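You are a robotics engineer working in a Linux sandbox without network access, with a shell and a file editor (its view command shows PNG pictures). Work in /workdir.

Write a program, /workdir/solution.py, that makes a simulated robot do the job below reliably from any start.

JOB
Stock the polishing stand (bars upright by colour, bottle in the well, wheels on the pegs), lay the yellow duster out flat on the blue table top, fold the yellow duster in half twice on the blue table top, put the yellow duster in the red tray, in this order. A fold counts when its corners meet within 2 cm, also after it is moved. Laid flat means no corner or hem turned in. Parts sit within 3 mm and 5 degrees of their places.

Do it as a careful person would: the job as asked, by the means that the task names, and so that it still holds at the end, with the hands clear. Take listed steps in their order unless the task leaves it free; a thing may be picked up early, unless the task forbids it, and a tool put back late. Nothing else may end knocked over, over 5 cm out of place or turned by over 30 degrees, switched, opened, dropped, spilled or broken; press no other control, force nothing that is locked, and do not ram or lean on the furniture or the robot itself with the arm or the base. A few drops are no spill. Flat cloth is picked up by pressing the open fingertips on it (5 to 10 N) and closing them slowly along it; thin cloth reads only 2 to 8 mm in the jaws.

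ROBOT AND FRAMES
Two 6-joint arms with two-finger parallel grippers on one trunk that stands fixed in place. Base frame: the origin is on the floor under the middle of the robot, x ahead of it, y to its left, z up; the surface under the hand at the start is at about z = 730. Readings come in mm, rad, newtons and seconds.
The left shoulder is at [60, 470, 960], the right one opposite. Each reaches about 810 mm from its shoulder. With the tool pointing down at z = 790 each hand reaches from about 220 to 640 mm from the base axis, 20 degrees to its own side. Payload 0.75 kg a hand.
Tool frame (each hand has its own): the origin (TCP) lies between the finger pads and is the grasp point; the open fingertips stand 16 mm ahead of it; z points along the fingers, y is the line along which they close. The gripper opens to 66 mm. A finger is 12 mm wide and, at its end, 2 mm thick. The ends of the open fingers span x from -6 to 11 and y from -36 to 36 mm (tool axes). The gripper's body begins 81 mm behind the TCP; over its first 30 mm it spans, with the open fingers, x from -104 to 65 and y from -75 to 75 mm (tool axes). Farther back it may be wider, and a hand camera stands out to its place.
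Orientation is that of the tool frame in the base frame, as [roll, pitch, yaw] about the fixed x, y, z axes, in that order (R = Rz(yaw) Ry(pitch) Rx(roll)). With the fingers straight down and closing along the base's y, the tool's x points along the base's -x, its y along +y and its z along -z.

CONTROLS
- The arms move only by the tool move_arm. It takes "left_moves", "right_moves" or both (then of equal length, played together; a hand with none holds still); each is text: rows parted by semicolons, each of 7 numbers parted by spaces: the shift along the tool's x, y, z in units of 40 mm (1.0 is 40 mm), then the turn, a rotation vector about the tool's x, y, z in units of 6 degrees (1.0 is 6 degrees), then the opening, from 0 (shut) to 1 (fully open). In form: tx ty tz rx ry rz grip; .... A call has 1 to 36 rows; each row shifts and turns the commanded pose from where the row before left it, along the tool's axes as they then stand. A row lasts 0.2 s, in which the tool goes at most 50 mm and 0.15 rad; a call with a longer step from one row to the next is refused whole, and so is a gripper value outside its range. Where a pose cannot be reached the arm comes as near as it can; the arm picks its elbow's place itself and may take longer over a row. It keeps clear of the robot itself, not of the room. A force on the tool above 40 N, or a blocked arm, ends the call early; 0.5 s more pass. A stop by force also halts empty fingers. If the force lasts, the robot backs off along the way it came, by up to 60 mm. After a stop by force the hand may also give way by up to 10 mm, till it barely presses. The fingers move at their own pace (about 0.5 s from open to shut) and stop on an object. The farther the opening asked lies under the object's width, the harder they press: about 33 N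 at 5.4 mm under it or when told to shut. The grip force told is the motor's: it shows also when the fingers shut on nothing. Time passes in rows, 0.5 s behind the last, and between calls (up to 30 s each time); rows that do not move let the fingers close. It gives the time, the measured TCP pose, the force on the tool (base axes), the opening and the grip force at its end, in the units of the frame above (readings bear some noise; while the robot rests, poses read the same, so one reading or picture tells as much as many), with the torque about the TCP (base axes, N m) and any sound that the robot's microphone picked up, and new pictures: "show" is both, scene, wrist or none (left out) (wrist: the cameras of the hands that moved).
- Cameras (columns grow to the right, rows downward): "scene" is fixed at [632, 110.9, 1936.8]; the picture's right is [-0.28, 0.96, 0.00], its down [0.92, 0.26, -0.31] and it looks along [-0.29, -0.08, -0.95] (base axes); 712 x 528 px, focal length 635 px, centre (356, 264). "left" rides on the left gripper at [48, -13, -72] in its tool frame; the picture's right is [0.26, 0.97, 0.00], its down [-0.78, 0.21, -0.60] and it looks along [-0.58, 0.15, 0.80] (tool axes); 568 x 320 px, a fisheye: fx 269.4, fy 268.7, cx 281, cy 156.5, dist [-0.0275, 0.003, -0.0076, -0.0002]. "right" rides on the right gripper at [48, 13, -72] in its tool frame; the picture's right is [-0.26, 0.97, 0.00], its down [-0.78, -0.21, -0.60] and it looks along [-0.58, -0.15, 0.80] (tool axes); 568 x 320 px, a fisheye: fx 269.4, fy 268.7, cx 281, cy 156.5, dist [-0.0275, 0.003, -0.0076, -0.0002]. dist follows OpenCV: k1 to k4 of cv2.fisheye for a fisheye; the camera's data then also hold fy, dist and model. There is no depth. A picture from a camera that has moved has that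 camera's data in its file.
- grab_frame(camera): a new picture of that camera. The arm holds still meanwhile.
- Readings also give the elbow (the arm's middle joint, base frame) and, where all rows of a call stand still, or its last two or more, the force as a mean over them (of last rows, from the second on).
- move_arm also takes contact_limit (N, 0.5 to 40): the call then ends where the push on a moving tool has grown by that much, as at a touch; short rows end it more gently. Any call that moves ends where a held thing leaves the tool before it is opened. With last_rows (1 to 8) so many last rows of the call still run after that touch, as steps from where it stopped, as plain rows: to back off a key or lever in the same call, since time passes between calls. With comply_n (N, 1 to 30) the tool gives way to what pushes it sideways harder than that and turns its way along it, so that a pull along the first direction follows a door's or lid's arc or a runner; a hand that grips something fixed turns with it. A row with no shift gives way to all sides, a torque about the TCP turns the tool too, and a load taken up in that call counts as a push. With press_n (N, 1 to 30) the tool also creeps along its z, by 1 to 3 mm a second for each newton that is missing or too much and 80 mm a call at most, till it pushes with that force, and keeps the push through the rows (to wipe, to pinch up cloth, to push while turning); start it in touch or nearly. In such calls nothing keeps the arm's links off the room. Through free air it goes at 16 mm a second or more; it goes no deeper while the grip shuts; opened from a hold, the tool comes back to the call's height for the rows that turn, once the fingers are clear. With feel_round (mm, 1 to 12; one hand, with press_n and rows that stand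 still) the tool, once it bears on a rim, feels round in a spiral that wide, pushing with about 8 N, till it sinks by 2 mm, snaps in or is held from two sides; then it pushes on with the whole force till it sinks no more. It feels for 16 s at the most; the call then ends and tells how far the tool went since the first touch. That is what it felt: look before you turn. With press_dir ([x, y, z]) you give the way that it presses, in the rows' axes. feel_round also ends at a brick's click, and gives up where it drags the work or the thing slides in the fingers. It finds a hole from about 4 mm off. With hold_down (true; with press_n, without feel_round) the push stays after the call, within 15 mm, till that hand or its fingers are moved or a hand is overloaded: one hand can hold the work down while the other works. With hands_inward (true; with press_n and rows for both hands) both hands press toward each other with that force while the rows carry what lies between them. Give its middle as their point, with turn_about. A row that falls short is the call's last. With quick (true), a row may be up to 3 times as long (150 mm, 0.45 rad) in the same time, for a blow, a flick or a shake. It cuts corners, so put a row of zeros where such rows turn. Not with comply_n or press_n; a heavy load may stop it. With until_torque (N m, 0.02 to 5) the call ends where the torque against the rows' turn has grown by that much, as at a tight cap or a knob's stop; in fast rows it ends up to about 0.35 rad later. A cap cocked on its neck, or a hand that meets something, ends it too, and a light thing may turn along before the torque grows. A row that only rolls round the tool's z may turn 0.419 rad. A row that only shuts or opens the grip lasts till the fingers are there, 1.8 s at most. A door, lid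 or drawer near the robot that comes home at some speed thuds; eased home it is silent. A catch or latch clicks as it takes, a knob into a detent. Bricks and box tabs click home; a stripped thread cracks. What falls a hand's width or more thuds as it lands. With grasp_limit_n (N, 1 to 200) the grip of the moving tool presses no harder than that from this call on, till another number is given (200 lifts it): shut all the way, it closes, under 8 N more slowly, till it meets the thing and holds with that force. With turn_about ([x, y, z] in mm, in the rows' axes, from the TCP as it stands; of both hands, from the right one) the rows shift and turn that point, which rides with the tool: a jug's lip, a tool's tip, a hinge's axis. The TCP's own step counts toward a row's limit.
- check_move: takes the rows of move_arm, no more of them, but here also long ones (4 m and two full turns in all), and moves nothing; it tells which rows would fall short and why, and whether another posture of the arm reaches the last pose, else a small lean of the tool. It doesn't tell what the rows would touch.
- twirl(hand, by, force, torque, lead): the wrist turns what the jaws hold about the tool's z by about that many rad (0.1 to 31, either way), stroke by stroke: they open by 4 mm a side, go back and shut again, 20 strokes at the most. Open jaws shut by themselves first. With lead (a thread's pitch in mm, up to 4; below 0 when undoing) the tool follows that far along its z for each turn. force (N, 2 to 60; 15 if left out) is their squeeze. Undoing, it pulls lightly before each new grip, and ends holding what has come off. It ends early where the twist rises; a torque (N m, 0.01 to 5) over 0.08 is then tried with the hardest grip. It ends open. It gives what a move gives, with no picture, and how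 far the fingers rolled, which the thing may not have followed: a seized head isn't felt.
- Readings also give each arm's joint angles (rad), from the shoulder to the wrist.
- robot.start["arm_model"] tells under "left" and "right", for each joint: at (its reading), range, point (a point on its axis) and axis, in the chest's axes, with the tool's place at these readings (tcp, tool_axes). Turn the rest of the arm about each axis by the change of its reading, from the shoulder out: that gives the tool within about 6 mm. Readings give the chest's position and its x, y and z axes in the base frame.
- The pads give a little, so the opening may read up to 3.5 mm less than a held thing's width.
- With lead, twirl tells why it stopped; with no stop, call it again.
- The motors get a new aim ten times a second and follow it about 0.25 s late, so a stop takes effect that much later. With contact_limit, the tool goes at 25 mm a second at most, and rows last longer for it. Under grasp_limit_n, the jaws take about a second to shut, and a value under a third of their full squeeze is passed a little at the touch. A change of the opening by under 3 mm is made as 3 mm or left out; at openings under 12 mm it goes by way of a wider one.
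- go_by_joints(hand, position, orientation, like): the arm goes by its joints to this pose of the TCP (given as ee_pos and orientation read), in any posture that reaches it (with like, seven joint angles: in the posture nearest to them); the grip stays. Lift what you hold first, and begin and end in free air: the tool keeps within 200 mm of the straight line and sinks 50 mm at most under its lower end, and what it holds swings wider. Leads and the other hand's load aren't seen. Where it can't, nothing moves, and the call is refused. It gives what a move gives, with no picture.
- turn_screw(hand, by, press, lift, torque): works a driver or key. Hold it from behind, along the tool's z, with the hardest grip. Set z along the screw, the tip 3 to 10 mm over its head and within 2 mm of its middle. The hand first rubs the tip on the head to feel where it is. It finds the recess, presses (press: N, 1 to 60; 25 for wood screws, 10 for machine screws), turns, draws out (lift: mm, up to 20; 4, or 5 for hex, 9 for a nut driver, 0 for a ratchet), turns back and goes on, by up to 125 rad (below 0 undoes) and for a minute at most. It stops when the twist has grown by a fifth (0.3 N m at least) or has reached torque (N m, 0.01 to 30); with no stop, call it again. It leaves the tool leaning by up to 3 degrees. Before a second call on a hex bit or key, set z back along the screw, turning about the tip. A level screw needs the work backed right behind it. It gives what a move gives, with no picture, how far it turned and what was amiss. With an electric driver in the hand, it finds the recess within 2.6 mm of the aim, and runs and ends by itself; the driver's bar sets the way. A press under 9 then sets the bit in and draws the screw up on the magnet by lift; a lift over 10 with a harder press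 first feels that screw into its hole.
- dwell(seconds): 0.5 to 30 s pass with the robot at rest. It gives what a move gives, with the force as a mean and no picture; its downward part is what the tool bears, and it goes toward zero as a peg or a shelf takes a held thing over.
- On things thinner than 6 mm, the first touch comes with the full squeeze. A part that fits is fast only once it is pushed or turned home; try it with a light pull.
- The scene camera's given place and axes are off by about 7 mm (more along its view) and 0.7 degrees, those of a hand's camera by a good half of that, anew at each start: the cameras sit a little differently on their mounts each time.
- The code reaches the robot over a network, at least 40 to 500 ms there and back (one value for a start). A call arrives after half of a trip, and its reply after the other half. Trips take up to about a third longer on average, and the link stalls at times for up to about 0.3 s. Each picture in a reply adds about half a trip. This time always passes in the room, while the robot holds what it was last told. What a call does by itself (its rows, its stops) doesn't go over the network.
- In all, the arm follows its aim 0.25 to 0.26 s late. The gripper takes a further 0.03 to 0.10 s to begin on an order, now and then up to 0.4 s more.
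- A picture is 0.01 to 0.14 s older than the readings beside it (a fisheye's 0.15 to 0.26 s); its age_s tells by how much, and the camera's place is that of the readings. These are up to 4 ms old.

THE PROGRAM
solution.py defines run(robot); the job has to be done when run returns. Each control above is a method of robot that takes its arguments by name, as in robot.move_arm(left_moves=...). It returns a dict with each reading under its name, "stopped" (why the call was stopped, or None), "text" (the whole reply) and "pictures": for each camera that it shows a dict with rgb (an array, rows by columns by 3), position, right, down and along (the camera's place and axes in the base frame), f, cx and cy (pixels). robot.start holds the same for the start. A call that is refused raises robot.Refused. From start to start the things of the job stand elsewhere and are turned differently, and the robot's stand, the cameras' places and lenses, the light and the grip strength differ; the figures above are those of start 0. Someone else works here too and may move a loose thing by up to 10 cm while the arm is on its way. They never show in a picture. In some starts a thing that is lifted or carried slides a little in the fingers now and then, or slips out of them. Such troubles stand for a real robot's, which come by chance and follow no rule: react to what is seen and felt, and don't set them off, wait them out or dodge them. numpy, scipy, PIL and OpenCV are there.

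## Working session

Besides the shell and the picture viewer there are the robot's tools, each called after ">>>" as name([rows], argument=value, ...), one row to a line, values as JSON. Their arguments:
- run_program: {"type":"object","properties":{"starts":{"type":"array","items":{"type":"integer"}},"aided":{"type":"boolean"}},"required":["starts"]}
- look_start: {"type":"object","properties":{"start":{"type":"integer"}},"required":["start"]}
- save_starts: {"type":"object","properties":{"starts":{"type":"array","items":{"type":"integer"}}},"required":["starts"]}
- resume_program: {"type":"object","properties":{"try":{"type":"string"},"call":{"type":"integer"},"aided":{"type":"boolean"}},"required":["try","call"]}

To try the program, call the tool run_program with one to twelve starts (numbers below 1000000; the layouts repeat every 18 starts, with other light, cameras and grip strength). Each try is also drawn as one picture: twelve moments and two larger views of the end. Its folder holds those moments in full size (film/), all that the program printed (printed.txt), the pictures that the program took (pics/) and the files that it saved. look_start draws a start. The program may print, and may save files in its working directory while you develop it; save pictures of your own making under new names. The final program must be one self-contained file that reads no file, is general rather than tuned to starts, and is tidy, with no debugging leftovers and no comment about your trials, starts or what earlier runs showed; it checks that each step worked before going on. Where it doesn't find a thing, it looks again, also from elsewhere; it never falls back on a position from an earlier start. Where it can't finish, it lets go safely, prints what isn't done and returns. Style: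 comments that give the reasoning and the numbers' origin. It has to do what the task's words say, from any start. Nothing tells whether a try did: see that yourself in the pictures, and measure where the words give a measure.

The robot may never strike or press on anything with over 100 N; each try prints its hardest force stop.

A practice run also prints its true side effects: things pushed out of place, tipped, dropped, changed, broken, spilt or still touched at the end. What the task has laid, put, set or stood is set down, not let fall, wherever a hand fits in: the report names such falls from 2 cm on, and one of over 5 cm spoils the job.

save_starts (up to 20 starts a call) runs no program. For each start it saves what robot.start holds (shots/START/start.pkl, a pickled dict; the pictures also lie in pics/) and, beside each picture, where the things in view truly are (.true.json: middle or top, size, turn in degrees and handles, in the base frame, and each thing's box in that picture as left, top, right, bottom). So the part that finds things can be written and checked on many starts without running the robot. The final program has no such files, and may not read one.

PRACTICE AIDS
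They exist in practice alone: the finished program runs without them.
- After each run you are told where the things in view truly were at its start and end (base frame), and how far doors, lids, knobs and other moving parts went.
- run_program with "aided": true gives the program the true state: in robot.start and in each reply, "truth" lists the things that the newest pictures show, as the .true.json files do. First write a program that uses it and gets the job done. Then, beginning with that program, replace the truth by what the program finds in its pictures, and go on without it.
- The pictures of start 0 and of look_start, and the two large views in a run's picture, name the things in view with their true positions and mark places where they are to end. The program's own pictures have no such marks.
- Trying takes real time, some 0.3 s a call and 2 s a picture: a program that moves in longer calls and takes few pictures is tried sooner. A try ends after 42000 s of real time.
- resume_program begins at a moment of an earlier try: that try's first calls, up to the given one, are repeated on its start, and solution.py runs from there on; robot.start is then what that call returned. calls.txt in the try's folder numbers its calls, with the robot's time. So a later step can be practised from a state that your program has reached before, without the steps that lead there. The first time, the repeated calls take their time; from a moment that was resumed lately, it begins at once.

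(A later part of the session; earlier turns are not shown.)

```bash
cd /workdir && cat src/40_parts.py; sed -n 1,60p runs/101_start44/out.txt | cut -c1-220
```

```text
# ---------------------------------------------------------------- finding the parts

def lathed(*profile):
    return np.vstack([ring(radius, z, 20) for radius, z in profile])


# Each kind about its middle, own z up as it is to stand. `coloured` leaves out the bottle's white cap.
SHAPES = {"bar": box_points(-11, 11, -17, 17, -36, 36),
          "bottle": lathed((16, -40), (16, 12), (9, 40)),
          "wheel": lathed((25, -9), (25, 9))}
COLOURED = dict(SHAPES, bottle=lathed((16, -40), (16, 12), (14, 19), (9, 26)))
TRAY_HALF, TRAY_RIM, TRAY_FLOOR = 105.0, 25.0, 4.0
TRAY = box_points(-TRAY_HALF, TRAY_HALF, -TRAY_HALF, TRAY_HALF, 0, TRAY_RIM)
KINDS = {"blue": "bar", "green": "bar", "brown": "bar", "red": "bottle", "grey": "wheel"}
# The ways a kind can rest on the table: upright first, then as it may lie after a fall.
ON_SIDE = rot_y(np.pi / 2)
STANCES = {"bar": [np.eye(3), ON_SIDE, ON_SIDE @ rot_z(np.pi / 2)], "bottle": [np.eye(3), ON_SIDE],
           "wheel": [np.eye(3)]}


def resting(kind, x, y, yaw=0.0, stance=np.eye(3)):
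    return Pose(at((x, y), -(SHAPES[kind] @ stance[2]).min()), rot_z(yaw) @ stance)


def drum_edges(radius, low, high, eye, rims):
    """The two sides of a cylinder about z, and what shows from `eye` of the rims at these heights."""
    edges = []
    for z in rims:
        rim = edge_ring((0, 0, z), radius, ANY, -1, int(2.5 * radius))
        end_shows = eye[2] > high if z == high else eye[2] < low
        edges.append(rim[end_shows | (np.sum(rim[:, 3:6] * (eye - rim[:, :3]), 1) > 0)])
    if norm(eye[:2]) > 1.3 * radius:
        for side in (-1, 1):
            out = rot_z(np.arctan2(eye[1], eye[0]) + side * np.arccos(radius / norm(eye[:2])))[:, 0]
            edges.append(edge_line(radius * out + low * UP, radius * out + high * UP, out, ANY, 2.0))
    return edges


def part_edges(kind, eye):
    """The edges of a part that show from `eye`, in its own frame."""
    if kind == "wheel":
        face = 9.0 * np.sign(eye[2])
        return np.vstack(drum_edges(25.0, -9, 9, eye, (-9, 9)) + [edge_ring((0, 0, face), 5.5, ANY, 1, 24)])
    if kind == "bottle":
        return np.vstack(drum_edges(16.0, -40, 12, eye, [-40]) + drum_edges(8.7, 27, 40, eye, [40]))
    half, edges = np.diag(SHAPES[kind].max(0)), []
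    for k, a, b in itertools.product(range(3), (-1, 1), (-1, 1)):
        faces = a * half[k - 1], b * half[k - 2]
        if any((eye - face) @ face > 0 for face in faces):
            edges.append(edge_line(sum(faces) - half[k], sum(faces) + half[k], unit(faces[0]), ANY, 2.0))
    return np.vstack(edges)


def sharpened(view, kind, pose_of, spread, reaches=(5, 3, 2)):
    """The pose pose_of(x) at which a part's edges lie on the picture's, and the share of them that do."""
    x, hits, sought = fit_edges(view, lambda eye: part_edges(kind, eye.p), lambda x: pose_of(x).inv() * view.pose,
                                spread, reaches)
    return pose_of(x), hits / max(sought, 30)


class Part:
    def __init__(self, colour, pose, match=1.0):
        self.colour, self.kind, self.pose, self.match = colour, KINDS[colour], pose, match

    @property
    def upright(self):
        return abs(self.pose.R[2, 2]) > 0.9

    @property
    def points(self):
        return self.pose(SHAPES[self.kind])


class Outline:
    """The free border of a patch of colour, to which the outline of a convex body is fitted."""

    def __init__(self, view, blob):
        self.view, self.blob = view, blob
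        contours = cv2.findContours(blob.astype(np.uint8), cv2.RETR_EXTERNAL, cv2.CHAIN_APPROX_NONE)[0]
        border = np.vstack(contours)[:, 0]
        border = border[view.shows(border) & grown(view.clear, -2)[border[:, 1], border[:, 0]]]
        # Outlines are convex in a pinhole picture, so work in one that looks straight at the patch.
        ahead = view.lens.rays(mask_pixels(blob).mean(0))
        across = unit(np.cross((0, 1, 0), ahead))
        self.axes = np.c_[across, np.cross(ahead, across), ahead]
        self.border = self.flat(view.lens.rays(border[::max(1, len(border) // 120)]))

    def flat(self, camera_points):
        X = camera_points @ self.axes
        return X[:, :2] / np.maximum(X[:, 2:], 1e-3) * self.view.lens.focal[0]

    def misses(self, points):
        """Pixels by which the border lies outside the body's outline."""
        flat = self.flat(self.view.pose.inv()(points))
        hull = flat[cv2.convexHull(flat.astype(np.float32), returnPoints=False)[:, 0]]
        sides = unit(np.roll(hull, -1, 0) - hull)
        normals = np.c_[sides[:, 1], -sides[:, 0]]
        return (self.border @ normals.T - np.sum(normals * hull, 1)).max(1) + 1.0    # colour ends a pixel early

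    def fit(self, shape, pose_of, spread):
        """The pose pose_of(x) that fits best. A last unknown takes up how generously the patch was cut."""
        spread = np.r_[spread, 1.5]
        x = np.zeros(len(spread))
        for scale in (6.0, 1.2):
            x = least_squares(lambda v: np.r_[softened(self.misses(pose_of(v[:-1])(shape)) + v[-1], scale),
                                              2 * v / spread], x, x_scale=spread, max_nfev=15).x
        return pose_of(x[:-1])

    def match(self, points):
        """The overlap of patch and body, as a part of what either covers in the clear."""
        body, blob = self.view.silhouette(points), grown(self.blob, 1)
        return np.sum(body & blob & self.view.clear) / max(1, np.sum((body | blob) & self.view.clear))


def part_in(view, blob, colour):
    """The resting part that explains a patch best, or None."""
    kind, outline, found = KINDS[colour], Outline(view, blob), []
    if len(outline.border) < 12:
        return None
    for stance in STANCES[kind]:
        lying = stance[2, 2] < 0.5
        x, y, _ = view.lift(mask_pixels(blob).mean(0), resting(kind, 0, 0, 0, stance).p[2] - TABLE_Z)
        yaws = np.arange(0, 180, 45) if kind == "bar" else np.arange(0, 360, 60) if lying else [0]
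        for yaw in np.radians(yaws):
            pose = outline.fit(COLOURED[kind], lambda v: resting(kind, x + v[0], y + v[1], yaw + v[2], stance),
                               (30, 30, 1.0))
            # A part counts as fallen only where that explains its patch clearly better.
            found.append(Part(colour, pose, outline.match(pose(COLOURED[kind])) - 0.05 * lying))
        if max(part.match for part in found) > 0.86:
            break
    part = max(found, key=lambda part: part.match)
    rough = part.pose
    part.pose = sharpened(view, kind, lambda v: rough.moved((v[0], v[1], 0), v[2] * UP), (4, 4, 0.3), (3, 2, 2))[0]
    return part


def tracked(view, part):
    """The part where a picture has it, if that is close to its known place. It need not show whole."""
    pose, share = sharpened(view, part.kind, lambda v: part.pose.moved((v[0], v[1], 0), v[2] * UP),
                            (3, 3, 0.05), (10, 6, 3, 2))
    body = view.silhouette(pose(COLOURED[part.kind])) & view.clear
    coloured = view.painted(part.colour)[body].sum() / max(body.sum(), 200)
    note("tracked", part.colour, share, coloured, pose.p - part.pose.p)
    return Part(part.colour, pose, share) if min(share, coloured) > 0.3 and share + coloured > 1.05 else None


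def patches(view, colour, region):
    """Patches of a part's colour with holes and notches filled, each with its area in mm2."""
    mask = view.painted(colour) & region
    if colour == "grey":
        mask &= view.light > 0.8 * np.median(view.light[region & view.clear])
    for blob in blobs(grown(grown(mask, -1), 1), 40):
        pixels = mask_pixels(blob)
        filled = cv2.fillConvexPoly(blob.astype(np.uint8), cv2.convexHull(pixels.astype(np.int32)), 1) > 0
        distance = norm(view.lift(pixels.mean(0), 20) - view.pose.p)
        yield filled, filled.sum() * (distance / view.lens.focal[0]) ** 2


class Finder(World):
    """Keeps track of the loose parts."""

    def __init__(self, robot):
        super().__init__(robot)
        self.loose, self.seated, self.tray, self.heap = [], [], None, np.zeros((0, 3))

    def find_tray(self, view):
        """The tray is the one large red thing on the table. True if it is found."""
        for blob, area in patches(view, "red", self.over_table(view.spots(), 10)):
            if area > 15000:
                outline, (x, y, _) = Outline(view, blob), view.lift(mask_pixels(blob).mean(0), 10)
                fits = [outline.fit(TRAY, lambda v: on_table(x + v[0], y + v[1], yaw + v[2]), (40, 40, 1.0))
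                        for yaw in (0.0, 45 * DEG)]
                best = max(fits, key=lambda pose: outline.match(pose(TRAY)))
                if outline.match(best(TRAY)) > 0.85:
                    self.tray = on_table(*best.p[:2], wrap(best.yaw, np.pi / 2))
                    return True
        return False

    def on_stand(self, points, margin=0.0):
        return (np.abs(self.stand.inv()(points)[..., :2]) < np.add(PLATE_HALF, margin)).all(-1)

    def parts_seen(self, view):
        region = self.over_table(view.spots(), 10) | self.over_table(view.spots(80), 10)
        stand = view.silhouette(self.stand(box_points(*STAND_BOX)))
        for body in [part.points for part in self.seated] + [self.tray(TRAY)]:
            region &= ~grown(view.silhouette(body), 3)
        region &= ~grown(grown(view.painted("yellow"), -1), 4)      # the duster's shaded folds look brown
        seen = []
        for colour, kind in KINDS.items():
            found = []
            for blob, area in patches(view, colour, region & ~grown(stand, 2) if kind == "wheel" else region):
                # From a bar's end face (750 mm2) to its broadside (2900), less what may be hidden.
                part = part_in(view, blob, colour) if 450 < area < 5000 else None
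                if part and part.match > 0.62 and self.over_table(part.pose.p, -5):
                    found.append(part)
            found.sort(key=lambda part: -part.match)
            seen += found[:len(PEGS) if kind == "wheel" else 1]
        return seen

    def notice(self, view):
        """Bring the loose parts up to date with a picture. Returns those that it shows."""
        def plain(part):
            shown = view.shows(view.project(part.points)).mean()
            return shown > 0.7 and norm(part.pose.p - view.pose.p) < 380 if view.arm else shown > 0.55

        def same(a, b):
            return a.colour == b.colour and (a.kind != "wheel" or norm(a.pose.p - b.pose.p) < 40)

        def gone(part):
            return plain(part) and not view.painted(part.colour)[view.silhouette(part.points)].mean() > 0.25

        seen = [part for part in self.parts_seen(view) if plain(part)]
        if view.arm is None:
            self.heap = view.lift(mask_pixels(grown(view.painted("yellow"), -1))[::10], 10)
        self.loose = seen + [old for old in self.loose if not any(same(old, new) for new in seen) and not gone(old)]
        return seen
[2 5s 7w] scene stand 437 467 [ 523.7 -127.6  730. ] [488.6 182.4 730. ]
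[4 10s 13w] stand seen right 299 331
[6 14s 17w] stand seen right 385 416
[8 18s 22w] stand seen right 380 393
[10 24s 27w] stand seen right 432 455
[13 33s 36w] fingers seen right 59 70 [ 4.6  1.  -0.8]
[15 40s 48w] stand seen left 361 406
[17 43s 52w] stand seen left 422 456
[19 47s 57w] stand seen left 289 439
[21 51s 62w] stand seen left 303 467
[26 66s 77w] fingers seen left 56 70 [ 2.6  1.1 -0.3]
[28 66s 94w] PLAN brown [298.8 -41.3 766. ] right lean 31.00 width 34.00 direct True
[30 78s 100w] pick: seen brown 0.97 [-2.4  2.5  0. ] 9.43
[32 80s 101w] tracked brown 0.83 0.94 [ 0.7 -1.9  0. ]
[32 80s 101w] pick: seen brown 0.83 [ 0.7 -1.9  0. ] 0.98
[35 84s 104w] pick: shut 33.30 34.00 [-1.1 -1.6 -2.3]
[39 96s 116w] held 0.69 (array([2.2, 0. , 5.3]), array([ 0. ,  1.4, -0.2]))
[39 96s 116w] stand shift 261 283 [-0.7  1.5 -0.1] [ 0.2 -0.1 -0.1]
[44 101s 121w] entry [-0.8  0.1  0.9]
[45 103s 123w] down [0.6 0.2 0.9]
[49 108s 127w] tracked brown 0.63 0.79 [ 0.6 -0.5  0. ]
[50 108s 128w] PLAN green [ 442.4 -164.6  766. ] right lean 0.00 width 22.00 direct False
[52 112s 132w] pick: seen green 0.95 [-1.   0.1  0. ] 0.06
[54 114s 134w] tracked green 0.66 0.90 [0.8 0.  0. ]
[54 114s 134w] pick: seen green 0.66 [0.8 0.  0. ] -0.13
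[57 118s 137w] pick: shut 21.40 22.00 [-2.  -0.2 -2.3]
[60 123s 143w] held 0.90 (array([0.1, 0.5, 0.4]), array([ 0.8, -0.4,  0.3]))
[65 128s 148w] entry [0.8 0.1 4. ]
[66 129s 149w] down [ 1.5  0.7 -0.7]
[70 134s 155w] PLAN green [ 381.  -180.2  766. ] right lean 24.00 width 22.00 direct True
[72 137s 158w] pick: seen green 0.96 [ 2.3 -0.1  0. ] -0.44
[74 139s 160w] tracked green 0.63 0.90 [0.4 0.6 0. ]
[74 139s 160w] pick: seen green 0.63 [0.4 0.6 0. ] 2.85
[77 144s 163w] pick: shut 21.40 22.00 [ 0.1  0.7 -0.1]
[78 146s 165w] STOP stopped in row 6 (right hand): the held thing left the tool; the comma
[78 146s 165w] dropped
[84 156s 176w] PLAN green [ 461.4 -191.7  766. ] right lean 24.00 width 22.00 direct True
[86 160s 180w] tracked green 0.08 0.38 [1.  2.6 0. ]
[86 160s 180w] pick: not seen or turned green [0. 0. 1.]
[100 172s 199w] PLAN green [ 462.3 -191.   766. ] right lean 24.00 width 22.00 direct True
[102 177s 203w] tracked green 0.20 0.45 [-1.1 -1.3  0. ]
[102 177s 203w] pick: not seen or turned green [0. 0. 1.]
[107 187s 211w] STOCKED ['a bar is not in the stand']
[107 187s 211w] CHECKPOINT 
[107 187s 211w] bed [414.5 181. ] RSS 221
[108 187s 211w] SPREAD? CLOTH [[466, 164, 1], [401, 97, 40], [427, 218, 30], [536, 281, 1]] top 50.00 open 0.31
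[108 187s 212w] RECT [190.6 181.4] [57.3  4.8 14.6  0.6] 158.23 [(1.7, 0.1), (4.1, 0.1), (2.8, 0.4), (2.3, 0.1), (3.1, 0.1)] [(177, False), (140, False), (114, False), (102, False), (143, False), (172, False)]
[108 187s 212w] CHECKPOINT 
[108 187s 212w] DOING T
[112 196s 219w] pressed left [548.7 263.1 730.9] [ 4.8 -2.5  1. ] [ 1.7 -0.1 12.4] heading -61.37 lean 0.00
[113 202s 234w] pinched left [ 3.  -6.1  0.9] [-0.1  0.   8.9] 4.40
[119 220s 273w] SPREAD? CLOTH [[393, 116, 1], [378, 59, 1], [518, 257, 1], [565, 278, 1]] top 28.00 open 0.51
[119 220s 273w] RECT [158.5 290.4] [ 0.7  8.3  3.6 20.9] 208.57 [(0.9, 0.9), (2.3, 0.2), (4.1, 0.1), (4.1, 0.7)] [(140, False), (200, False), (288, True), (136, False), (142, False), (96, False), (287, False)]
[119 220s 273w] CHECKPOINT 
[119 220s 274w] DOING TR
[119 220s 274w] SLIDE 13.70 [491.3 184. ] [358.1 177.8]
[123 230s 282w] pressed left [492.3 181.6 730.9] [ 0.9 -2.2  0.9] [-7.1  4.1 11.7] heading -45.26 lean 0.00
[127 240s 308w] SPREAD? CLOTH [[287, 88, 1], [337, 52, 1], [391, 258, 1], [426, 291, 1]] top 30.00 open 0.46
[127 240s 308w] RECT [151.3 291. ] [ 1.5 11.  17.5  7.9] 197.24 [(3.4, 0.7), (2.6, 0.4), (3.8, 0.1)] [(115, False), (293, False), (293, True), (165, False), (110, False)]
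[127 240s 308w] CHECKPOINT 
```

```bash
cd /workdir && ls runs/101_start44/v0[789]*.pkl runs/101_start44/v10*.pkl | tr '\n' ' '; python3 dev/raw.py 3 0.8 101_start44:74,81,82,83,84,86,99,100,102; sed -n 1,120p src/30_world.py | head -150
```

```text
runs/101_start44/v070.pkl runs/101_start44/v072.pkl runs/101_start44/v074.pkl runs/101_start44/v081.pkl runs/101_start44/v083.pkl runs/101_start44/v084.pkl runs/101_start44/v086.pkl runs/101_start44/v088.pkl runs/101_start44/v090.pkl runs/101_start44/v091.pkl runs/101_start44/v093.pkl runs/101_start44/v094.pkl runs/101_start44/v096.pkl runs/101_start44/v097.pkl runs/101_start44/v099.pkl runs/101_start44/v100.pkl runs/101_start44/v102.pkl runs/101_start44/v104.pkl runs/101_start44/v106.pkl runs/101_start44/v108.pkl # ---------------------------------------------------------------- the fixed things and calibration

# The stand in its own frame (middle of the plate, on the table), measured in close pictures of it.
PLATE_HALF, PLATE_TOP, RACK_TOP, PEG_TOP = (62.0, 130.0), 8.0, 26.5, 38.0
STAND_BOX = (-62.0, 62.0, -130.0, 130.0, 0.0, RACK_TOP)
RACK = (11.3, 62.3, -70.5, 130.4)
POCKETS = [(36.7, 28.0 + 60.1 * k) for k in (-1, 0, 1)]
TAG_X, TAG_HALF = (13.7, 21.4), 17.0
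WELL, WELL_RADIUS = (35.0, -100.0), 23.0
PEGS = [(-25.0, 85.2 * k) for k in (1, 0, -1)]
BAR_COLOURS = ("blue", "green", "brown")


def stand_edges():
    (x, y), z = PLATE_HALF, PLATE_TOP
    edges = [edge_line((-x, -y, z), (-x, y, z), (1, 0, 0), RED),
             edge_line((-x, -y, z), (10, -y, z), (0, 1, 0), RED),
             edge_line((-x, y, z), (5, y, z), (0, -1, 0), RED),
             edge_box(*RACK, RACK_TOP, RED, 1),
             edge_ring((*WELL, RACK_TOP - 0.6), WELL_RADIUS, RED, 1),
             edge_ring((WELL[0] - 0.2, WELL[1], RACK_TOP - 0.6), 16.8, RED, -1)]
    for px, py in POCKETS:
        edges.append(edge_box(*TAG_X, py - TAG_HALF, py + TAG_HALF, RACK_TOP, (0.5, 0.2, 0.3), -1, 2.5))
        # The far wall's chamfer is bright, so that edge shows 1.6 mm short of the opening's.
        edges.append(edge_box(px - 12.6, px + 10.7, py - 19.0, py + 19.0, RACK_TOP, GREEN, -1))
    return np.vstack(edges)


def table_edges():
    """The near edge and both ends of the blue top; the far edge lies in the wall's shade."""
    x, y = TABLE_HALF - 0.7             # the rim is a little rounded
    return np.vstack([edge_line((-x, -y, 0), (-x, y, 0), (1, 0, 0), BLUISH, 10),
                      edge_line((-x, -y, 0), (x, -y, 0), (0, 1, 0), BLUE, 10),
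                      edge_line((-x, y, 0), (x, y, 0), (0, -1, 0), BLUE, 10)])


def fingertip_edges(width):
    """The outline of both fingertips as the hand camera sees it, in the tool frame."""
    edges = []
    for side in (-1, 1):
        near, far = np.array([8.2, side * width / 2, TIP]), np.array([-1.4, side * width / 2, TIP])
        edges += [edge_line(near, far, (0, -side, 0), LIGHT, 0.8),
                  edge_line(near + (0, side * 0.5, 0), near + (1.4, side * 9.0, -14), (0, 0, 1), LIGHT, 1.2),
                  edge_line(far, far + (-2.1, 0, -14), (0, -side, 0), LIGHT, 1.2)]
    return np.vstack(edges)


STAND_EDGES, TABLE_EDGES = stand_edges(), table_edges()


def finger_bodies(width):
    """Corner points of two convex bodies that hold the fingers, in the tool frame."""
    return [np.array([(x, side * (width / 2 + y), z) for z, xs, ys in
                      ((TIP, (-2, 9), (0, 2)), (-35, (-11, 16), (0, 36)), (-62, (-16, 24), (0, 46)))
                      for x in xs for y in ys]) for side in (-1, 1)]


def box_points(x0, x1, y0, y1, z0, z1):
    return np.array(list(itertools.product((x0, x1), (y0, y1), (z0, z1))), float)


def arm_bodies(arm):
    """Corner points of convex bodies that hold an arm, in the base frame."""
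    elbow, wrist = arm.joints_at(arm.q)
    cube, pose = box_points(-55, 55, -55, 55, -55, 55), arm.pose
    return [np.vstack([cube + arm.shoulder, cube + elbow]), np.vstack([cube + elbow, cube + wrist]),
            pose(box_points(-115, 70, -80, 80, -200, -60)), *(pose(body) for body in finger_bodies(arm.width))]


class World(Mover):
    """The robot with what its cameras have learnt about its own errors and the fixed things.

    The joints' readings are off by a constant angle each, and every camera sits a little off its
    given place. All of these are fitted together to the edges of the stand and of the table.
    """

    # How far each unknown may be expected to be off: a little over what the robot's description gives.
    SPREAD = {"scene": [6.0, 6.0, 12.0] + [0.7 * DEG] * 3, "stand": [50.0, 50.0, 0.2], "table": [50.0, 50.0, 0.2]}
    for hand in ("left", "right"):
        SPREAD[hand] = [0.7 * DEG] * 3 + [3 * DEG] * 3
        SPREAD[hand + " mount"] = [4.0, 4.0, 6.0] + [0.3 * DEG] * 3

    def __init__(self, robot):
        super().__init__(robot)
        self.errors = {name: np.zeros(len(spread)) for name, spread in self.SPREAD.items()}
        pictures = robot.start["pictures"]
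        self.given = {"scene": given_pose(pictures["scene"])}
        for arm in self.arms:
            self.given[arm.name] = arm.read_pose.inv() * given_pose(pictures[arm.name])
        self.sightings, self.references = [], {}
        self.tag_votes = np.zeros((len(POCKETS), len(BAR_COLOURS)))

    def mount(self, arm, errors=None):
        """The hand camera in the tool frame."""
        error = (errors or self.errors)[arm.name + " mount"]
        return self.given[arm.name].moved(error[:3], error[3:])

    def camera_pose(self, arm, read_q, errors):
        if arm is None:
            return self.given["scene"].moved(errors["scene"][:3], errors["scene"][3:])
        return arm.forward(read_q + errors[arm.name]) * self.mount(arm, errors)

    def thing_pose(self, name, errors=None):
        return on_table(*(self.given[name] + (errors or self.errors)[name]))

    @property
    def stand(self):
        return self.thing_pose("stand")

    @property
    def table(self):
        return self.thing_pose("table")

    def look(self, arm=None):
        """A new picture from an arm's camera, or from the scene camera."""
        name = arm.name if arm else "scene"
        picture = self.robot.grab_frame(camera=name)["pictures"][name]
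        read_q = arm.read_q if arm else None
        view = View(picture, self.camera_pose(arm, read_q, self.errors))
        view.arm, view.read_q = arm, read_qTraceback (most recent call last):
  File "/workdir/dev/raw.py", line 9, in <module>
    v=load(f); labels.append(run+' '+f[-7:-4]); im=img(v)
  File "/workdir/dev/off.py", line 7, in load
    d=pickle.load(open(f,'rb'));L=d['lens']
                  ~~~~^^^^^^^^
FileNotFoundError: [Errno 2] No such file or directory: '/workdir/runs/101_start44/v082.pkl'
```

View /workdir/v/a.png

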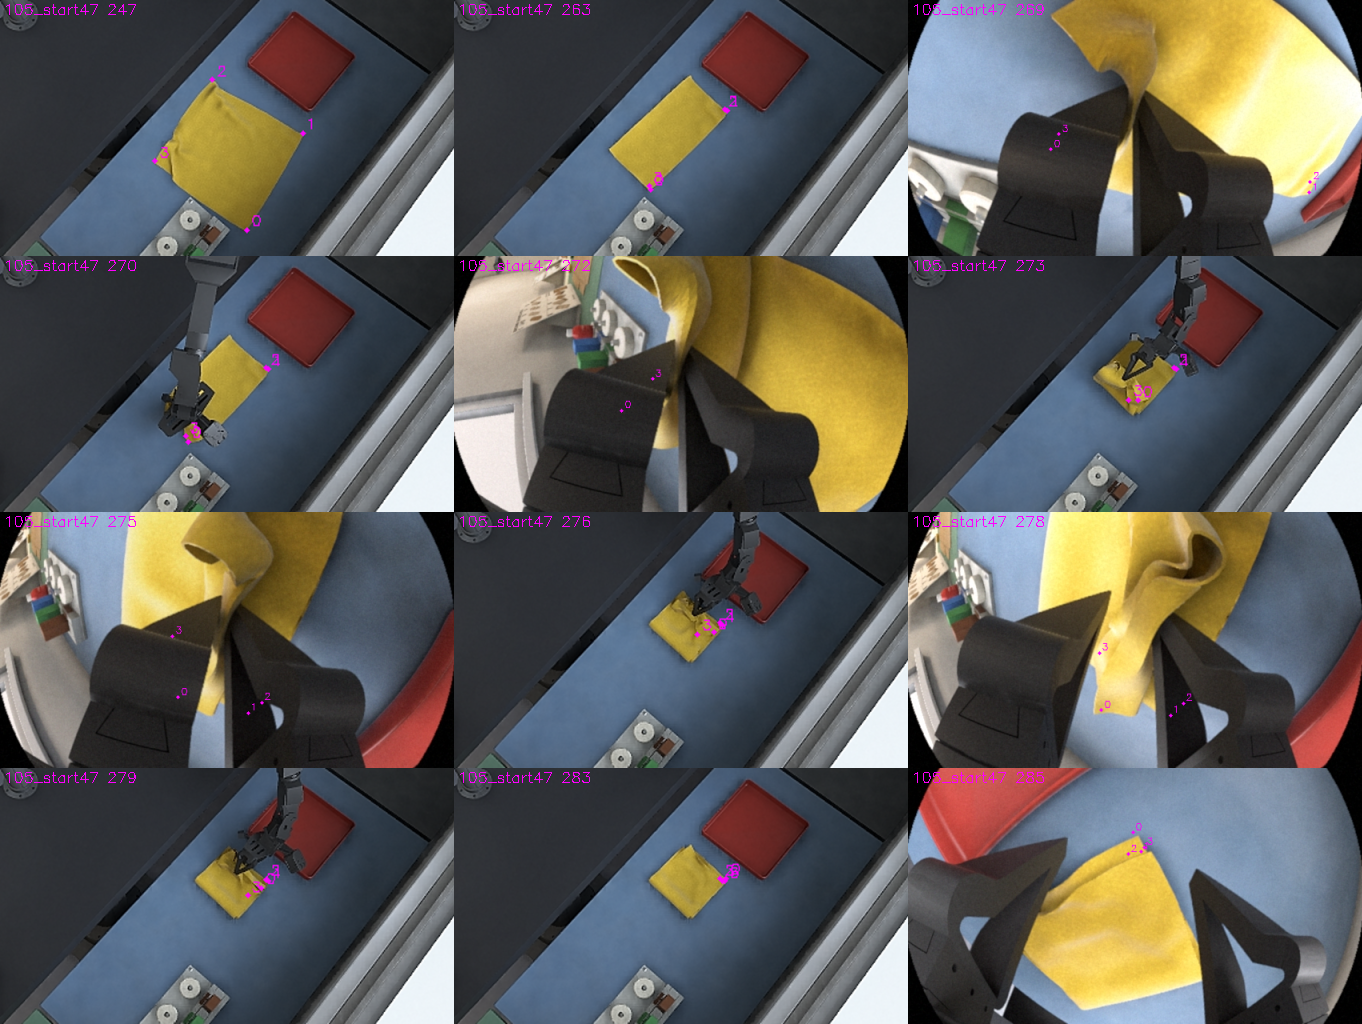

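```bash
cd /workdir && python3 dev/raw.py 3 0.8 101_start44:74,81,83,86,88,102
```

```text
(no output)
```

View /workdir/v/a.png

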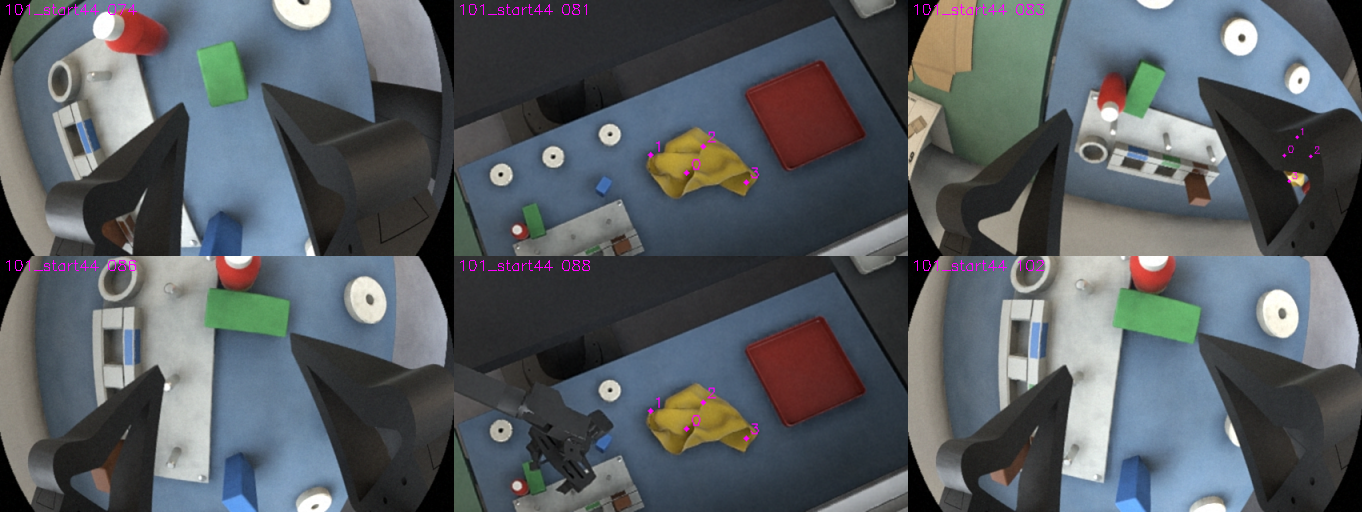

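```bash
cd /workdir && for f in $(ls runs/*/out.txt); do if grep -q 'scene stand' $f && grep -q '\] PLAN' $f; then n=$(grep -c '\] dropped' $f); p=$(grep -c '\] PLAN' $f); s=$(grep -h -o 'STOCKED.*' $f | head -1 | cut -c1-50); echo "$(basename $(dirname $f)) plans $p drops $n $s"; fi; done > /tmp/st.txt; wc -l /tmp/st.txt; grep -v 'drops 0' /tmp/st.txt; awk '{print $3}' /tmp/st.txt | sort -n | uniq -c | tr '\n' ' '; grep 'not in' /tmp/st.txt
```

```text
79 /tmp/st.txt
012_start17 plans 15 drops 1 
012_start3 plans 12 drops 1 
013_start0 plans 8 drops 1 
030_start10 plans 8 drops 1 STOCKED
039_start0 plans 9 drops 1 STOCKED
039_start10 plans 8 drops 1 STOCKED
039_start17 plans 9 drops 1 STOCKED
045_start17 plans 6 drops 2 STOCKED'); checkpoint(w)
089_start35 plans 10 drops 2 STOCKED
101_start44 plans 10 drops 1 STOCKED ['a bar is not in the stand']
      3 2       1 5       1 6      26 7      30 8       9 9       6 10       1 11       1 12       1 15 101_start44 plans 10 drops 1 STOCKED ['a bar is not in the stand']
```

```bash
cd /workdir && cp -r src src_old10 && python3 - <<'E'
import re
def sub(f,a,b,n=1):
    s=open(f).read(); assert a in s,(f,a); open(f,'w').write(s.replace(a,b) if n==0 else s.replace(a,b,n))
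# ---- stand
f='src/50_stock.py'
sub(f,'''        points = hand_points(opening)
        if room < 0 or tool(points)[:, 2].min() < underside + 2 or tool(HAND_BODY)[:, 2].min() < underside + 12:
            return None
''','''        points = hand_points(opening)
        floor = np.maximum(underside, TABLE_Z + PLATE_TOP * self.on_stand(tool(points), 1))
        if room < 0 or (tool(points)[:, 2] - floor).min() < 2 or tool(HAND_BODY)[:, 2].min() < underside + 12:
            return None
''')
sub(f,'''    def search(self, colour):
        """Look for loose parts of a colour: from above, then with the hands out of the way, then with them."""
''','''    def search(self, colour, closely):
        """Look for loose parts of a colour: from above, then with the hands out of the way, then with them."""
''')
sub(f,'''            if not part.upright:        # so may one look that stands at the picture's rim
''','''            if closely or not part.upright:     # from above, a fallen part and a standing one may look alike
''')
sub(f,'''        for _ in range(10):
            plans = [(part, self.plan(part, seat)) for part in self.search(seat.colour)]
            plans = [(part, plan) for part, plan in plans if plan]
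            if not plans:
                continue
''','''        """Bring a part to its seat. False if none can be got at, or none stays there."""
        trouble = False
        for _ in range(8):
            plans = [(part, self.plan(part, seat)) for part in self.search(seat.colour, trouble)]
            plans = [(part, plan) for part, plan in plans if plan]
            if not plans and trouble:
                break
            trouble = True
            if not plans:
                continue
''')
sub(f,'''                return
        raise Failed("a %s is not in the stand" % KINDS[seat.colour])
''','''                return True
        return False
''')
sub(f,'''            for seat in self.empty_seats():
                self.fill(seat)
            self.check_stand()
''','''            # A fallen part may be hemmed in by others, so its seat is tried again whenever another is filled.
            for _ in self.seats():
                if not any(self.fill(seat) for seat in self.empty_seats()):
                    break
            self.check_stand()
''')
sub(f,'''        raise Failed("not all parts sit in the stand")''','''        raise Failed("the stand lacks: " + ", ".join(KINDS[seat.colour] for seat in self.empty_seats()))''')
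f='src/40_parts.py'
sub(f,'''def resting(kind, x, y, yaw=0.0, stance=np.eye(3)):
    return Pose(at((x, y), -(SHAPES[kind] @ stance[2]).min()), rot_z(yaw) @ stance)''','''def resting(kind, x, y, yaw=0.0, stance=np.eye(3), floor=0.0):
    return Pose(at((x, y), floor - (SHAPES[kind] @ stance[2]).min()), rot_z(yaw) @ stance)''')
sub(f,'''def part_in(view, blob, colour):
    """The resting part that explains a patch best, or None."""''','''def part_in(view, blob, colour, floor=0.0):
    """The part, resting so high over the table, that explains a patch best; or None."""''')
sub(f,"resting(kind, 0, 0, 0, stance).p[2]","resting(kind, 0, 0, 0, stance, floor).p[2]")
sub(f,"yaw + v[2], stance),","yaw + v[2], stance, floor),")
sub(f,'''                if part and part.match > 0.62''','''                if part and self.on_stand(part.pose.p, -3):
                    part = part_in(view, blob, colour, PLATE_TOP)
                if part and part.match > 0.62''')
f='src/60_hands.py'
sub(f,'''            self.hold_still({arm: widths for arm in self.arms}, len(widths), grasp_limit_n=200)
''','''            if self.hold_still({arm: widths for arm in self.arms}, len(widths), grasp_limit_n=200):
                self.hold_still({arm: 0 for arm in self.arms}, 2)       # the ridge shifting in the jaws can stop them
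''')
f='src/55_cloth.py'
sub(f,'''    def chord(self, point''','''    def beyond(self, point, way):
        """By how much the border lies past a point near it, along `way`; 0 if that border is hidden."""
        along, aside = ((self.outline[self.free] - point) @ np.c_[way, left_of(way)]).T
        near = (np.abs(along) < 30) & (np.abs(aside) < 62)
        return np.median(along[near]) if near.sum() > 8 else 0.0

    def chord(self, point''')
E
cat > src/80_fold.py <<'E'
# ---------------------------------------------------------------- folding, and the tray

HALF = SIDE / 2
SPINE_SPAN = 46.0                       # a pinch this wide bends the duster sharply where the first fold is to be
OUTSIDE = 7.0                           # a finger that is to catch an edge sets down so far from it, for the camera's error
SKEW = -8 * DEG                         # laid so turned, the strip has its right end within the left hand's reach


class Folder(Spreader):

    def fold_across(self, cloth):
        """The first fold. Both hands lift the duster by its middle line, so that the halves hang down evenly
        and no corner is bent in the jaws. Then they draw it back onto the table, with the hems trailing."""
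        middle, ahead, _ = cloth.frame()
        corners = cloth.quad()
        right, left = (corners[np.argsort(side * corners @ left_of(ahead))[:2]].mean(0) for side in (1, -1))
        across = unit(left - right)
        centre, width = cloth.chord((left + right) / 2, across, 24)
        pair = self.best_pair(*(self.pinch_options(arm, centre + side * (width / 2 - 8) * across, across, (0,), SPINE_SPAN)
                                for arm, side in zip(self.arms, (1, -1))))
        if not pair:
            self.slide(cloth, -angle_of(ahead), self.bed - (5, 8))
            raise Lost
        # A little tension, and the slack that the duster lay with, keep the fold straight between the hands.
        apart = self.pinch_both(*pair[1:], SPINE_SPAN, together=True) + 4 + np.clip(0.7 * (SIDE - width), 0, 6)
        # At both ends of the strip there has to be room for a finger: beside the stand, and beside the tray's rim.
        end = np.array([PLATFORM_X + 110, np.clip(100, self.lane[0] + HALF + 37, self.lane[1] - HALF - 29)])
        hang, way = HALF - SPINE_SPAN / 2 + 3, rot_z(SKEW)[:2, 0]
        # The hems touch down at once and are swept 60 mm along the table, so that they can't turn under.
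        # Then the hands come down on the arc on which a chain that drags on the table is just taut.
        start = end + (hang + 60) * way
        lay = [(hang + 48, hang + 2), (hang, 0.86 * hang), (0.72 * hang, 0.72 * hang), (0.45 * hang, 0.56 * hang),
               (0.2 * hang, 0.32 * hang), (3, 22), (0, 9)]
        self.carry_both([at(middle, 0.6 * hang), at(middle, hang + 25), at(start, hang + 25)], apart, 15, yaw=SKEW)
        self.carry_both([at(end + step * way, height) for step, height in lay], apart, 14, yaw=SKEW)
        self.let_go(*self.arms)

    def straddle(self, arm, edge, inward, thickness, span=60.0):
        """Take all the layers at an edge: one finger pins them, while the other comes from outside and
        pushes them up into a ridge. A pinch from above would get the top layer only."""
        level = self.pinch_pose(arm, edge + (span / 2 - OUTSIDE) * inward, left_of(inward), span=span)
        if level is None:
            raise Lost
        # The inner finger stands on the pressed layers, and the outer one has to graze the table all the same.
        pin = at(edge + (span - OUTSIDE) * inward, thickness)
        pose = self.pinning(pin, level.R, -inward, span, thickness)
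        self.touch(arm, pose, span, PRESS)
        pin, widths = pin + arm.pose.p - pose.p, closing(span, 5)
        self.stroke(arm, [self.pinning(pin, level.R, -inward, max(width, 6), thickness) for width in widths], widths, PRESS)
        note("pinched", arm.name, pin - (0, 0, 730), tips(arm) - pin, arm.width)
        self.check_hold(arm)

    def fold_along(self, cloth):
        """The second fold: the left hand brings the strip's right end onto its left end."""
        arm, (middle, ahead, size) = self.left, cloth.frame()
        (edge, out), (end, way) = (cloth.end(side * left_of(ahead), size[0], middle, 90) for side in (-1, 1))
        self.straddle(arm, cloth.nearest(edge - 5 * ahead), -out, 2.4)
        # That may have drawn the strip along. The distance to its free end tells how much of it is in the jaws.
        end = end - 5 * ahead + self.duster(2 * LAYER).beyond(end, way) * way
        start, heading = tips(arm)[:2], heading_of(arm.pose)
        tab = SIDE - (end - start) @ way
        run, free = end - tab * way - start, HALF - tab
        # The hand tips over forward, so that the loose corners fall ahead of it and aren't bent back on the strip.
        # It gives up its lean for that, which would straighten the wrist. On a higher arc the resting half would be dragged.
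        lean, side = np.arcsin(arm.pose.R[:2, 2] @ rot_z(heading)[:2, 0]), -np.sign(cross(rot_z(heading)[:2, 0], way))
        arc = [(0.06, 29, 9), (0.25, 0.78 * free, 36), (0.45, 0.95 * free, 60), (0.6, 0.9 * free, 60), (0.78, 0.67 * free, 60),
               (0.95, 38, 47), (1, 18, 35)]
        rows = paced([(*tips(arm), 0), *((*at(start + part * run, height), 1.5 * pitch) for part, height, pitch in arc)], 13)[1:]
        leans = np.interp(np.arange(len(rows)), (0, 8), (lean, np.clip(lean, -5 * DEG, 5 * DEG)))
        note("tab", tab, run, lean / DEG)
        self.bear({arm: [tips_at(row[:3], heading, lean, side * row[3] / 1.5 * DEG) for row, lean in zip(rows, leans)]})
        # The lower finger stays while the jaws open. Then the upper one combs the end forward.
        upper, widths = arm.pose.R[:, 1] * np.sign(arm.pose.R[2, 1]), np.array([13.0, 22.0])
        self.play({arm: [arm.pose.moved(upper * width / 2) for width in widths]}, {arm: widths})
        self.go(arm, arm.pose.moved(np.r_[30 * way, 6]), arm.pose.moved(np.r_[50 * way, 25]), speed=10)
        self.go(arm, hovering(arm.pose, FLIGHT), speed=15)

    def into_tray(self, cloth):
        """Take the packet by its open end, where the jaws keep the corners together, and draw it into the tray."""
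        arm, (middle, ahead, size) = self.left, cloth.frame()
        edge, out = cloth.end(left_of(ahead), size[0], middle, 60)
        self.straddle(arm, cloth.nearest(edge), -out, 4.0)
        way, start = self.tray.R[:2, 1], tips(arm)[:2]
        end = self.tray.p[:2] + (10 + (start - middle) @ out) * way
        # Hung up, the layers would shift on each other. So the packet slides over the rim.
        self.carry(arm, [at(start, 45), at(start + 30 * out, 65), at(end - 50 * way, 60), at(end - 10 * way, 35), at(end, 20)],
                   heading_of(arm.pose) + angle_of(way) - angle_of(out), 12)
        # The ridge in the jaws has shifted them too. That goes back if one finger pins them while the other lets it down.
        self.press(arm, PRESS, 10)
        pin, level, widths = tips(arm) - np.r_[arm.width / 2 * way, 0], arm.pose.R, np.linspace(13, 53, 8)
        self.stroke(arm, [self.pinning(pin, level, way, width, 0.0) for width in widths], widths, PRESS)
        self.go(arm, hovering(arm.pose, FLIGHT), speed=15)

    def in_tray(self, cloth):
        return np.abs(self.tray.inv()(np.c_[cloth.outline, np.zeros(len(cloth.outline))])[:, :2]).max() < TRAY_HALF

    def fold_and_stow(self, cloth):
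        """Take the flat duster through both folds and into the tray. False if it has to be spread anew."""
        # Each step with the height at which the outline then lies, and the test that it has to pass.
        steps = [(self.fold_across, 2 * LAYER, lambda cloth: cloth.folded(SIDE)),
                 (self.fold_along, 3 * LAYER, lambda cloth: cloth.folded(HALF)),
                 (self.into_tray, 3 * LAYER + TRAY_FLOOR, lambda cloth: cloth.folded(HALF) and self.in_tray(cloth))]
        as_before = lambda cloth: cloth.flat(BLUNT + 4)
        for step, height, worked in steps:
            for _ in range(4):
                try:
                    step(cloth)
                except Lost:
                    note("LOST", step.__name__, [l.split(", in ")[1] for l in traceback.format_exc().split("\n") if ", in " in l][1:])
                    pass
                self.release()
                cloth = self.duster(height)
                report(self, step.__name__, cloth, worked(cloth))  # dbg
                if worked(cloth) or not as_before(cloth):
                    break
            if not worked(cloth):
                return False
            as_before = worked
        return True
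E
cat dev/t34.py | head -50; sed -n 1,219p src/20_vision.py | sed -n 1,130p
```

```text
from off import *
def hp(v):
    g=np.log(v.rgb@np.array([.3,.4,.3],np.float32)+8); return cv2.GaussianBlur(g,(0,0),0.7)-cv2.GaussianBlur(g,(0,0),2.5)
def sweep(a,b,hs,win=4):
    A,B=hp(a),hp(b); pix=np.indices(a.clear.shape)[::-1].transpose(1,2,0); out=[]
    bl=lambda x: cv2.GaussianBlur(x,(0,0),win)
    for h in hs:
        px=b.project(a.lift(pix,h)).astype(np.float32); W=cv2.remap(B,px[...,0],px[...,1],cv2.INTER_LINEAR)
        out.append(bl(A*W)/np.sqrt(bl(A*A)*bl(W*W)+1e-12))
    out=np.array(out); return hs[out.argmax(0)],out.max(0)
ims=[]
for p,q in [('036_start0/v311','036_start0/v316'),('036_start0/v326','036_start0/v331'),('031_start0/v272','031_start0/v274')]:
    a,b=load('/workdir/runs/%s.pkl'%p),load('/workdir/runs/%s.pkl'%q)
    H,C=sweep(a,b,np.arange(-6,30,0.5)); y=a.painted('yellow')
    print(p,a.pose.p,b.pose.p,np.percentile(C[y],[25,50,75]).round(2).tolist(),hp(a)[grown(y,-8)].std(),hp(a)[20:80,100:200].std())
    ims+=[img(a),img(b),cv2.applyColorMap(np.clip((H+6)*7,0,255).astype(np.uint8),cv2.COLORMAP_TURBO)[...,::-1]*(C>0.4)[...,None]]
show(ims,3)
# ---------------------------------------------------------------- cameras and edge fitting

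class Lens:
    """Maps between a camera's own frame and its pixels (pinhole, or OpenCV's fisheye)."""

    def __init__(self, picture):
        self.focal = np.array([picture["f"], picture.get("fy", picture["f"])])
        self.centre = np.array([picture["cx"], picture["cy"]], float)
        self.dist = picture.get("dist")

    def stretch(self, angle):
        return np.polyval([*self.dist[::-1], 1.0], angle * angle)

    def pixels(self, X):
        if self.dist is None:
            return X[..., :2] / X[..., 2:] * self.focal + self.centre
        radius = np.hypot(X[..., 0], X[..., 1]) + 1e-9
        angle = np.minimum(np.arctan2(radius, X[..., 2]), 1.4)      # the model turns back beyond 80 degrees
        return X[..., :2] * (angle * self.stretch(angle) / radius)[..., None] * self.focal + self.centre

    def rays(self, pixels):
        m = (np.asarray(pixels, float) - self.centre) / self.focal
        if self.dist is None:
            return unit(np.concatenate([m, np.ones_like(m[..., :1])], -1))
        radius = norm(m) + 1e-9
        angle = radius
        for _ in range(6):
            angle = radius / self.stretch(angle)
        return np.concatenate([m * (np.sin(angle) / radius)[..., None], np.cos(angle)[..., None]], -1)


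def given_pose(picture):
    axes = np.array([picture["right"], picture["down"], picture["along"]], float).T
    return Pose(picture["position"], Rotation.from_matrix(axes).as_matrix())


class View:
    """A picture with its camera's pose; `clear` marks the pixels that nothing of the robot covers."""

    def __init__(self, picture, pose):
        self.picture, self.rgb = picture, np.asarray(picture["rgb"], np.float32)
        self.lens, self.pose = Lens(picture), pose
        self.clear = np.ones(self.rgb.shape[:2], bool)
        self.blur, self.blurred = None, None
        smooth = cv2.GaussianBlur(self.rgb, (0, 0), 0.7)
        logs = np.log(smooth + 4)
        self.light = smooth.mean(2)
        self.chroma = np.dstack([logs[..., 0] - logs[..., 1], logs[..., 2] - logs[..., 1]])

    def project(self, points, pose=None):
        pose = pose or self.pose
        return self.lens.pixels((np.asarray(points, float) - pose.p) @ pose.R)

    def lift(self, pixels, height):
        """The points `height` over the table that show at these pixels."""
        rays = self.lens.rays(pixels) @ self.pose.R.T
        return self.pose.p + rays * (TABLE_Z + height - self.pose.p[2]) / np.minimum(rays[..., 2:], -1e-3)

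    def spots(self, height=0.0):
        """The same for every pixel of the picture."""
        return self.lift(np.indices(self.clear.shape)[::-1].transpose(1, 2, 0), height)

    def colours(self, pixels, blur=0.6):
        if blur != self.blur:
            self.blur, self.blurred = blur, cv2.GaussianBlur(self.rgb, (0, 0), blur)
        where = [pixels[..., 1], pixels[..., 0]]
        return np.stack([map_coordinates(self.blurred[..., k], where, order=1, mode="nearest") for k in range(3)], -1)

    def shows(self, pixels, border=3):
        rows, columns = self.clear.shape
        x, y = np.rint(pixels[..., 0]).astype(int), np.rint(pixels[..., 1]).astype(int)
        inside = (x >= border) & (x < columns - border) & (y >= border) & (y < rows - border)
        return inside & self.clear[y.clip(0, rows - 1), x.clip(0, columns - 1)]

    def silhouette(self, points):
        """Mask of the convex body that the points span."""
        mask = np.zeros(self.clear.shape, np.uint8)
        pixels = np.clip(self.project(points), -2000, 2000)
        cv2.fillConvexPoly(mask, cv2.convexHull(np.rint(pixels * 8).astype(np.int32)), 1, shift=3)
        return mask > 0

    def cover(self, points, margin=2):
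        self.clear = self.clear & ~grown(self.silhouette(points), margin)

    def table_chroma(self, region):
        """The blue top is the commonest bluish thing in a region of the table: take that colour."""
        chroma = self.chroma[region & self.clear]
        bluish = chroma[:, 1] - chroma[:, 0]
        low, high = np.percentile(bluish, (60, 92))
        return np.median(chroma[(bluish >= low) & (bluish <= high)], 0)

    def painted(self, colour):
        """Mask of one colour. Its limits lie between the clusters of log(R/G) and log(B/G), taken
        against the blue top's own, which cancels the light's and the camera's cast."""
        u, v = (self.chroma - self.reference).transpose(2, 0, 1)
        if colour == "blue":
            mask = (v - u > 0.24) & (u < -0.1)
        elif colour == "green":
            mask = (u < -0.15) & (v < -0.3)
        elif colour == "brown":
            mask = (u > 0.42) & (u < 0.8) & (v < -0.55 * u) & (v > -1.25 * u)
        elif colour == "red":
            mask = (u > 0.65) & (v > -0.55 * u)
        elif colour == "yellow":
            mask = (v < -0.55) & (u > 0.1) & (v < -1.5 * u)
        else:
            mask = (np.hypot(u - 0.19, v + 0.22) < 0.16)        # grey or white
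        return mask & (self.light > 22) & self.clear


def grown(mask, pixels):
    """A mask widened by so many pixels, or narrowed if the number is negative."""
    disc = cv2.getStructuringElement(cv2.MORPH_ELLIPSE, (2 * abs(pixels) + 1,) * 2)
    return (cv2.dilate if pixels > 0 else cv2.erode)(mask.astype(np.uint8), disc) > 0


def blobs(mask, least):
    """Connected pieces of a mask with at least so many pixels, largest first."""
    count, labels, stats, _ = cv2.connectedComponentsWithStats(mask.astype(np.uint8))
    order = sorted(range(1, count), key=lambda k: -stats[k, cv2.CC_STAT_AREA])
    return [labels == k for k in order if stats[k, cv2.CC_STAT_AREA] >= least]


def mask_pixels(mask):
    return np.argwhere(mask)[:, ::-1].astype(float)


# An edge model is an array with one row per sample: point, direction across the edge, direction
# along it, and the mix of R, G, B that rises across it (all zero: any change of colour will do).
RED, GREEN, BLUE = (1, 0, 0), (0, 1, 0), (0, 0, 1)
```

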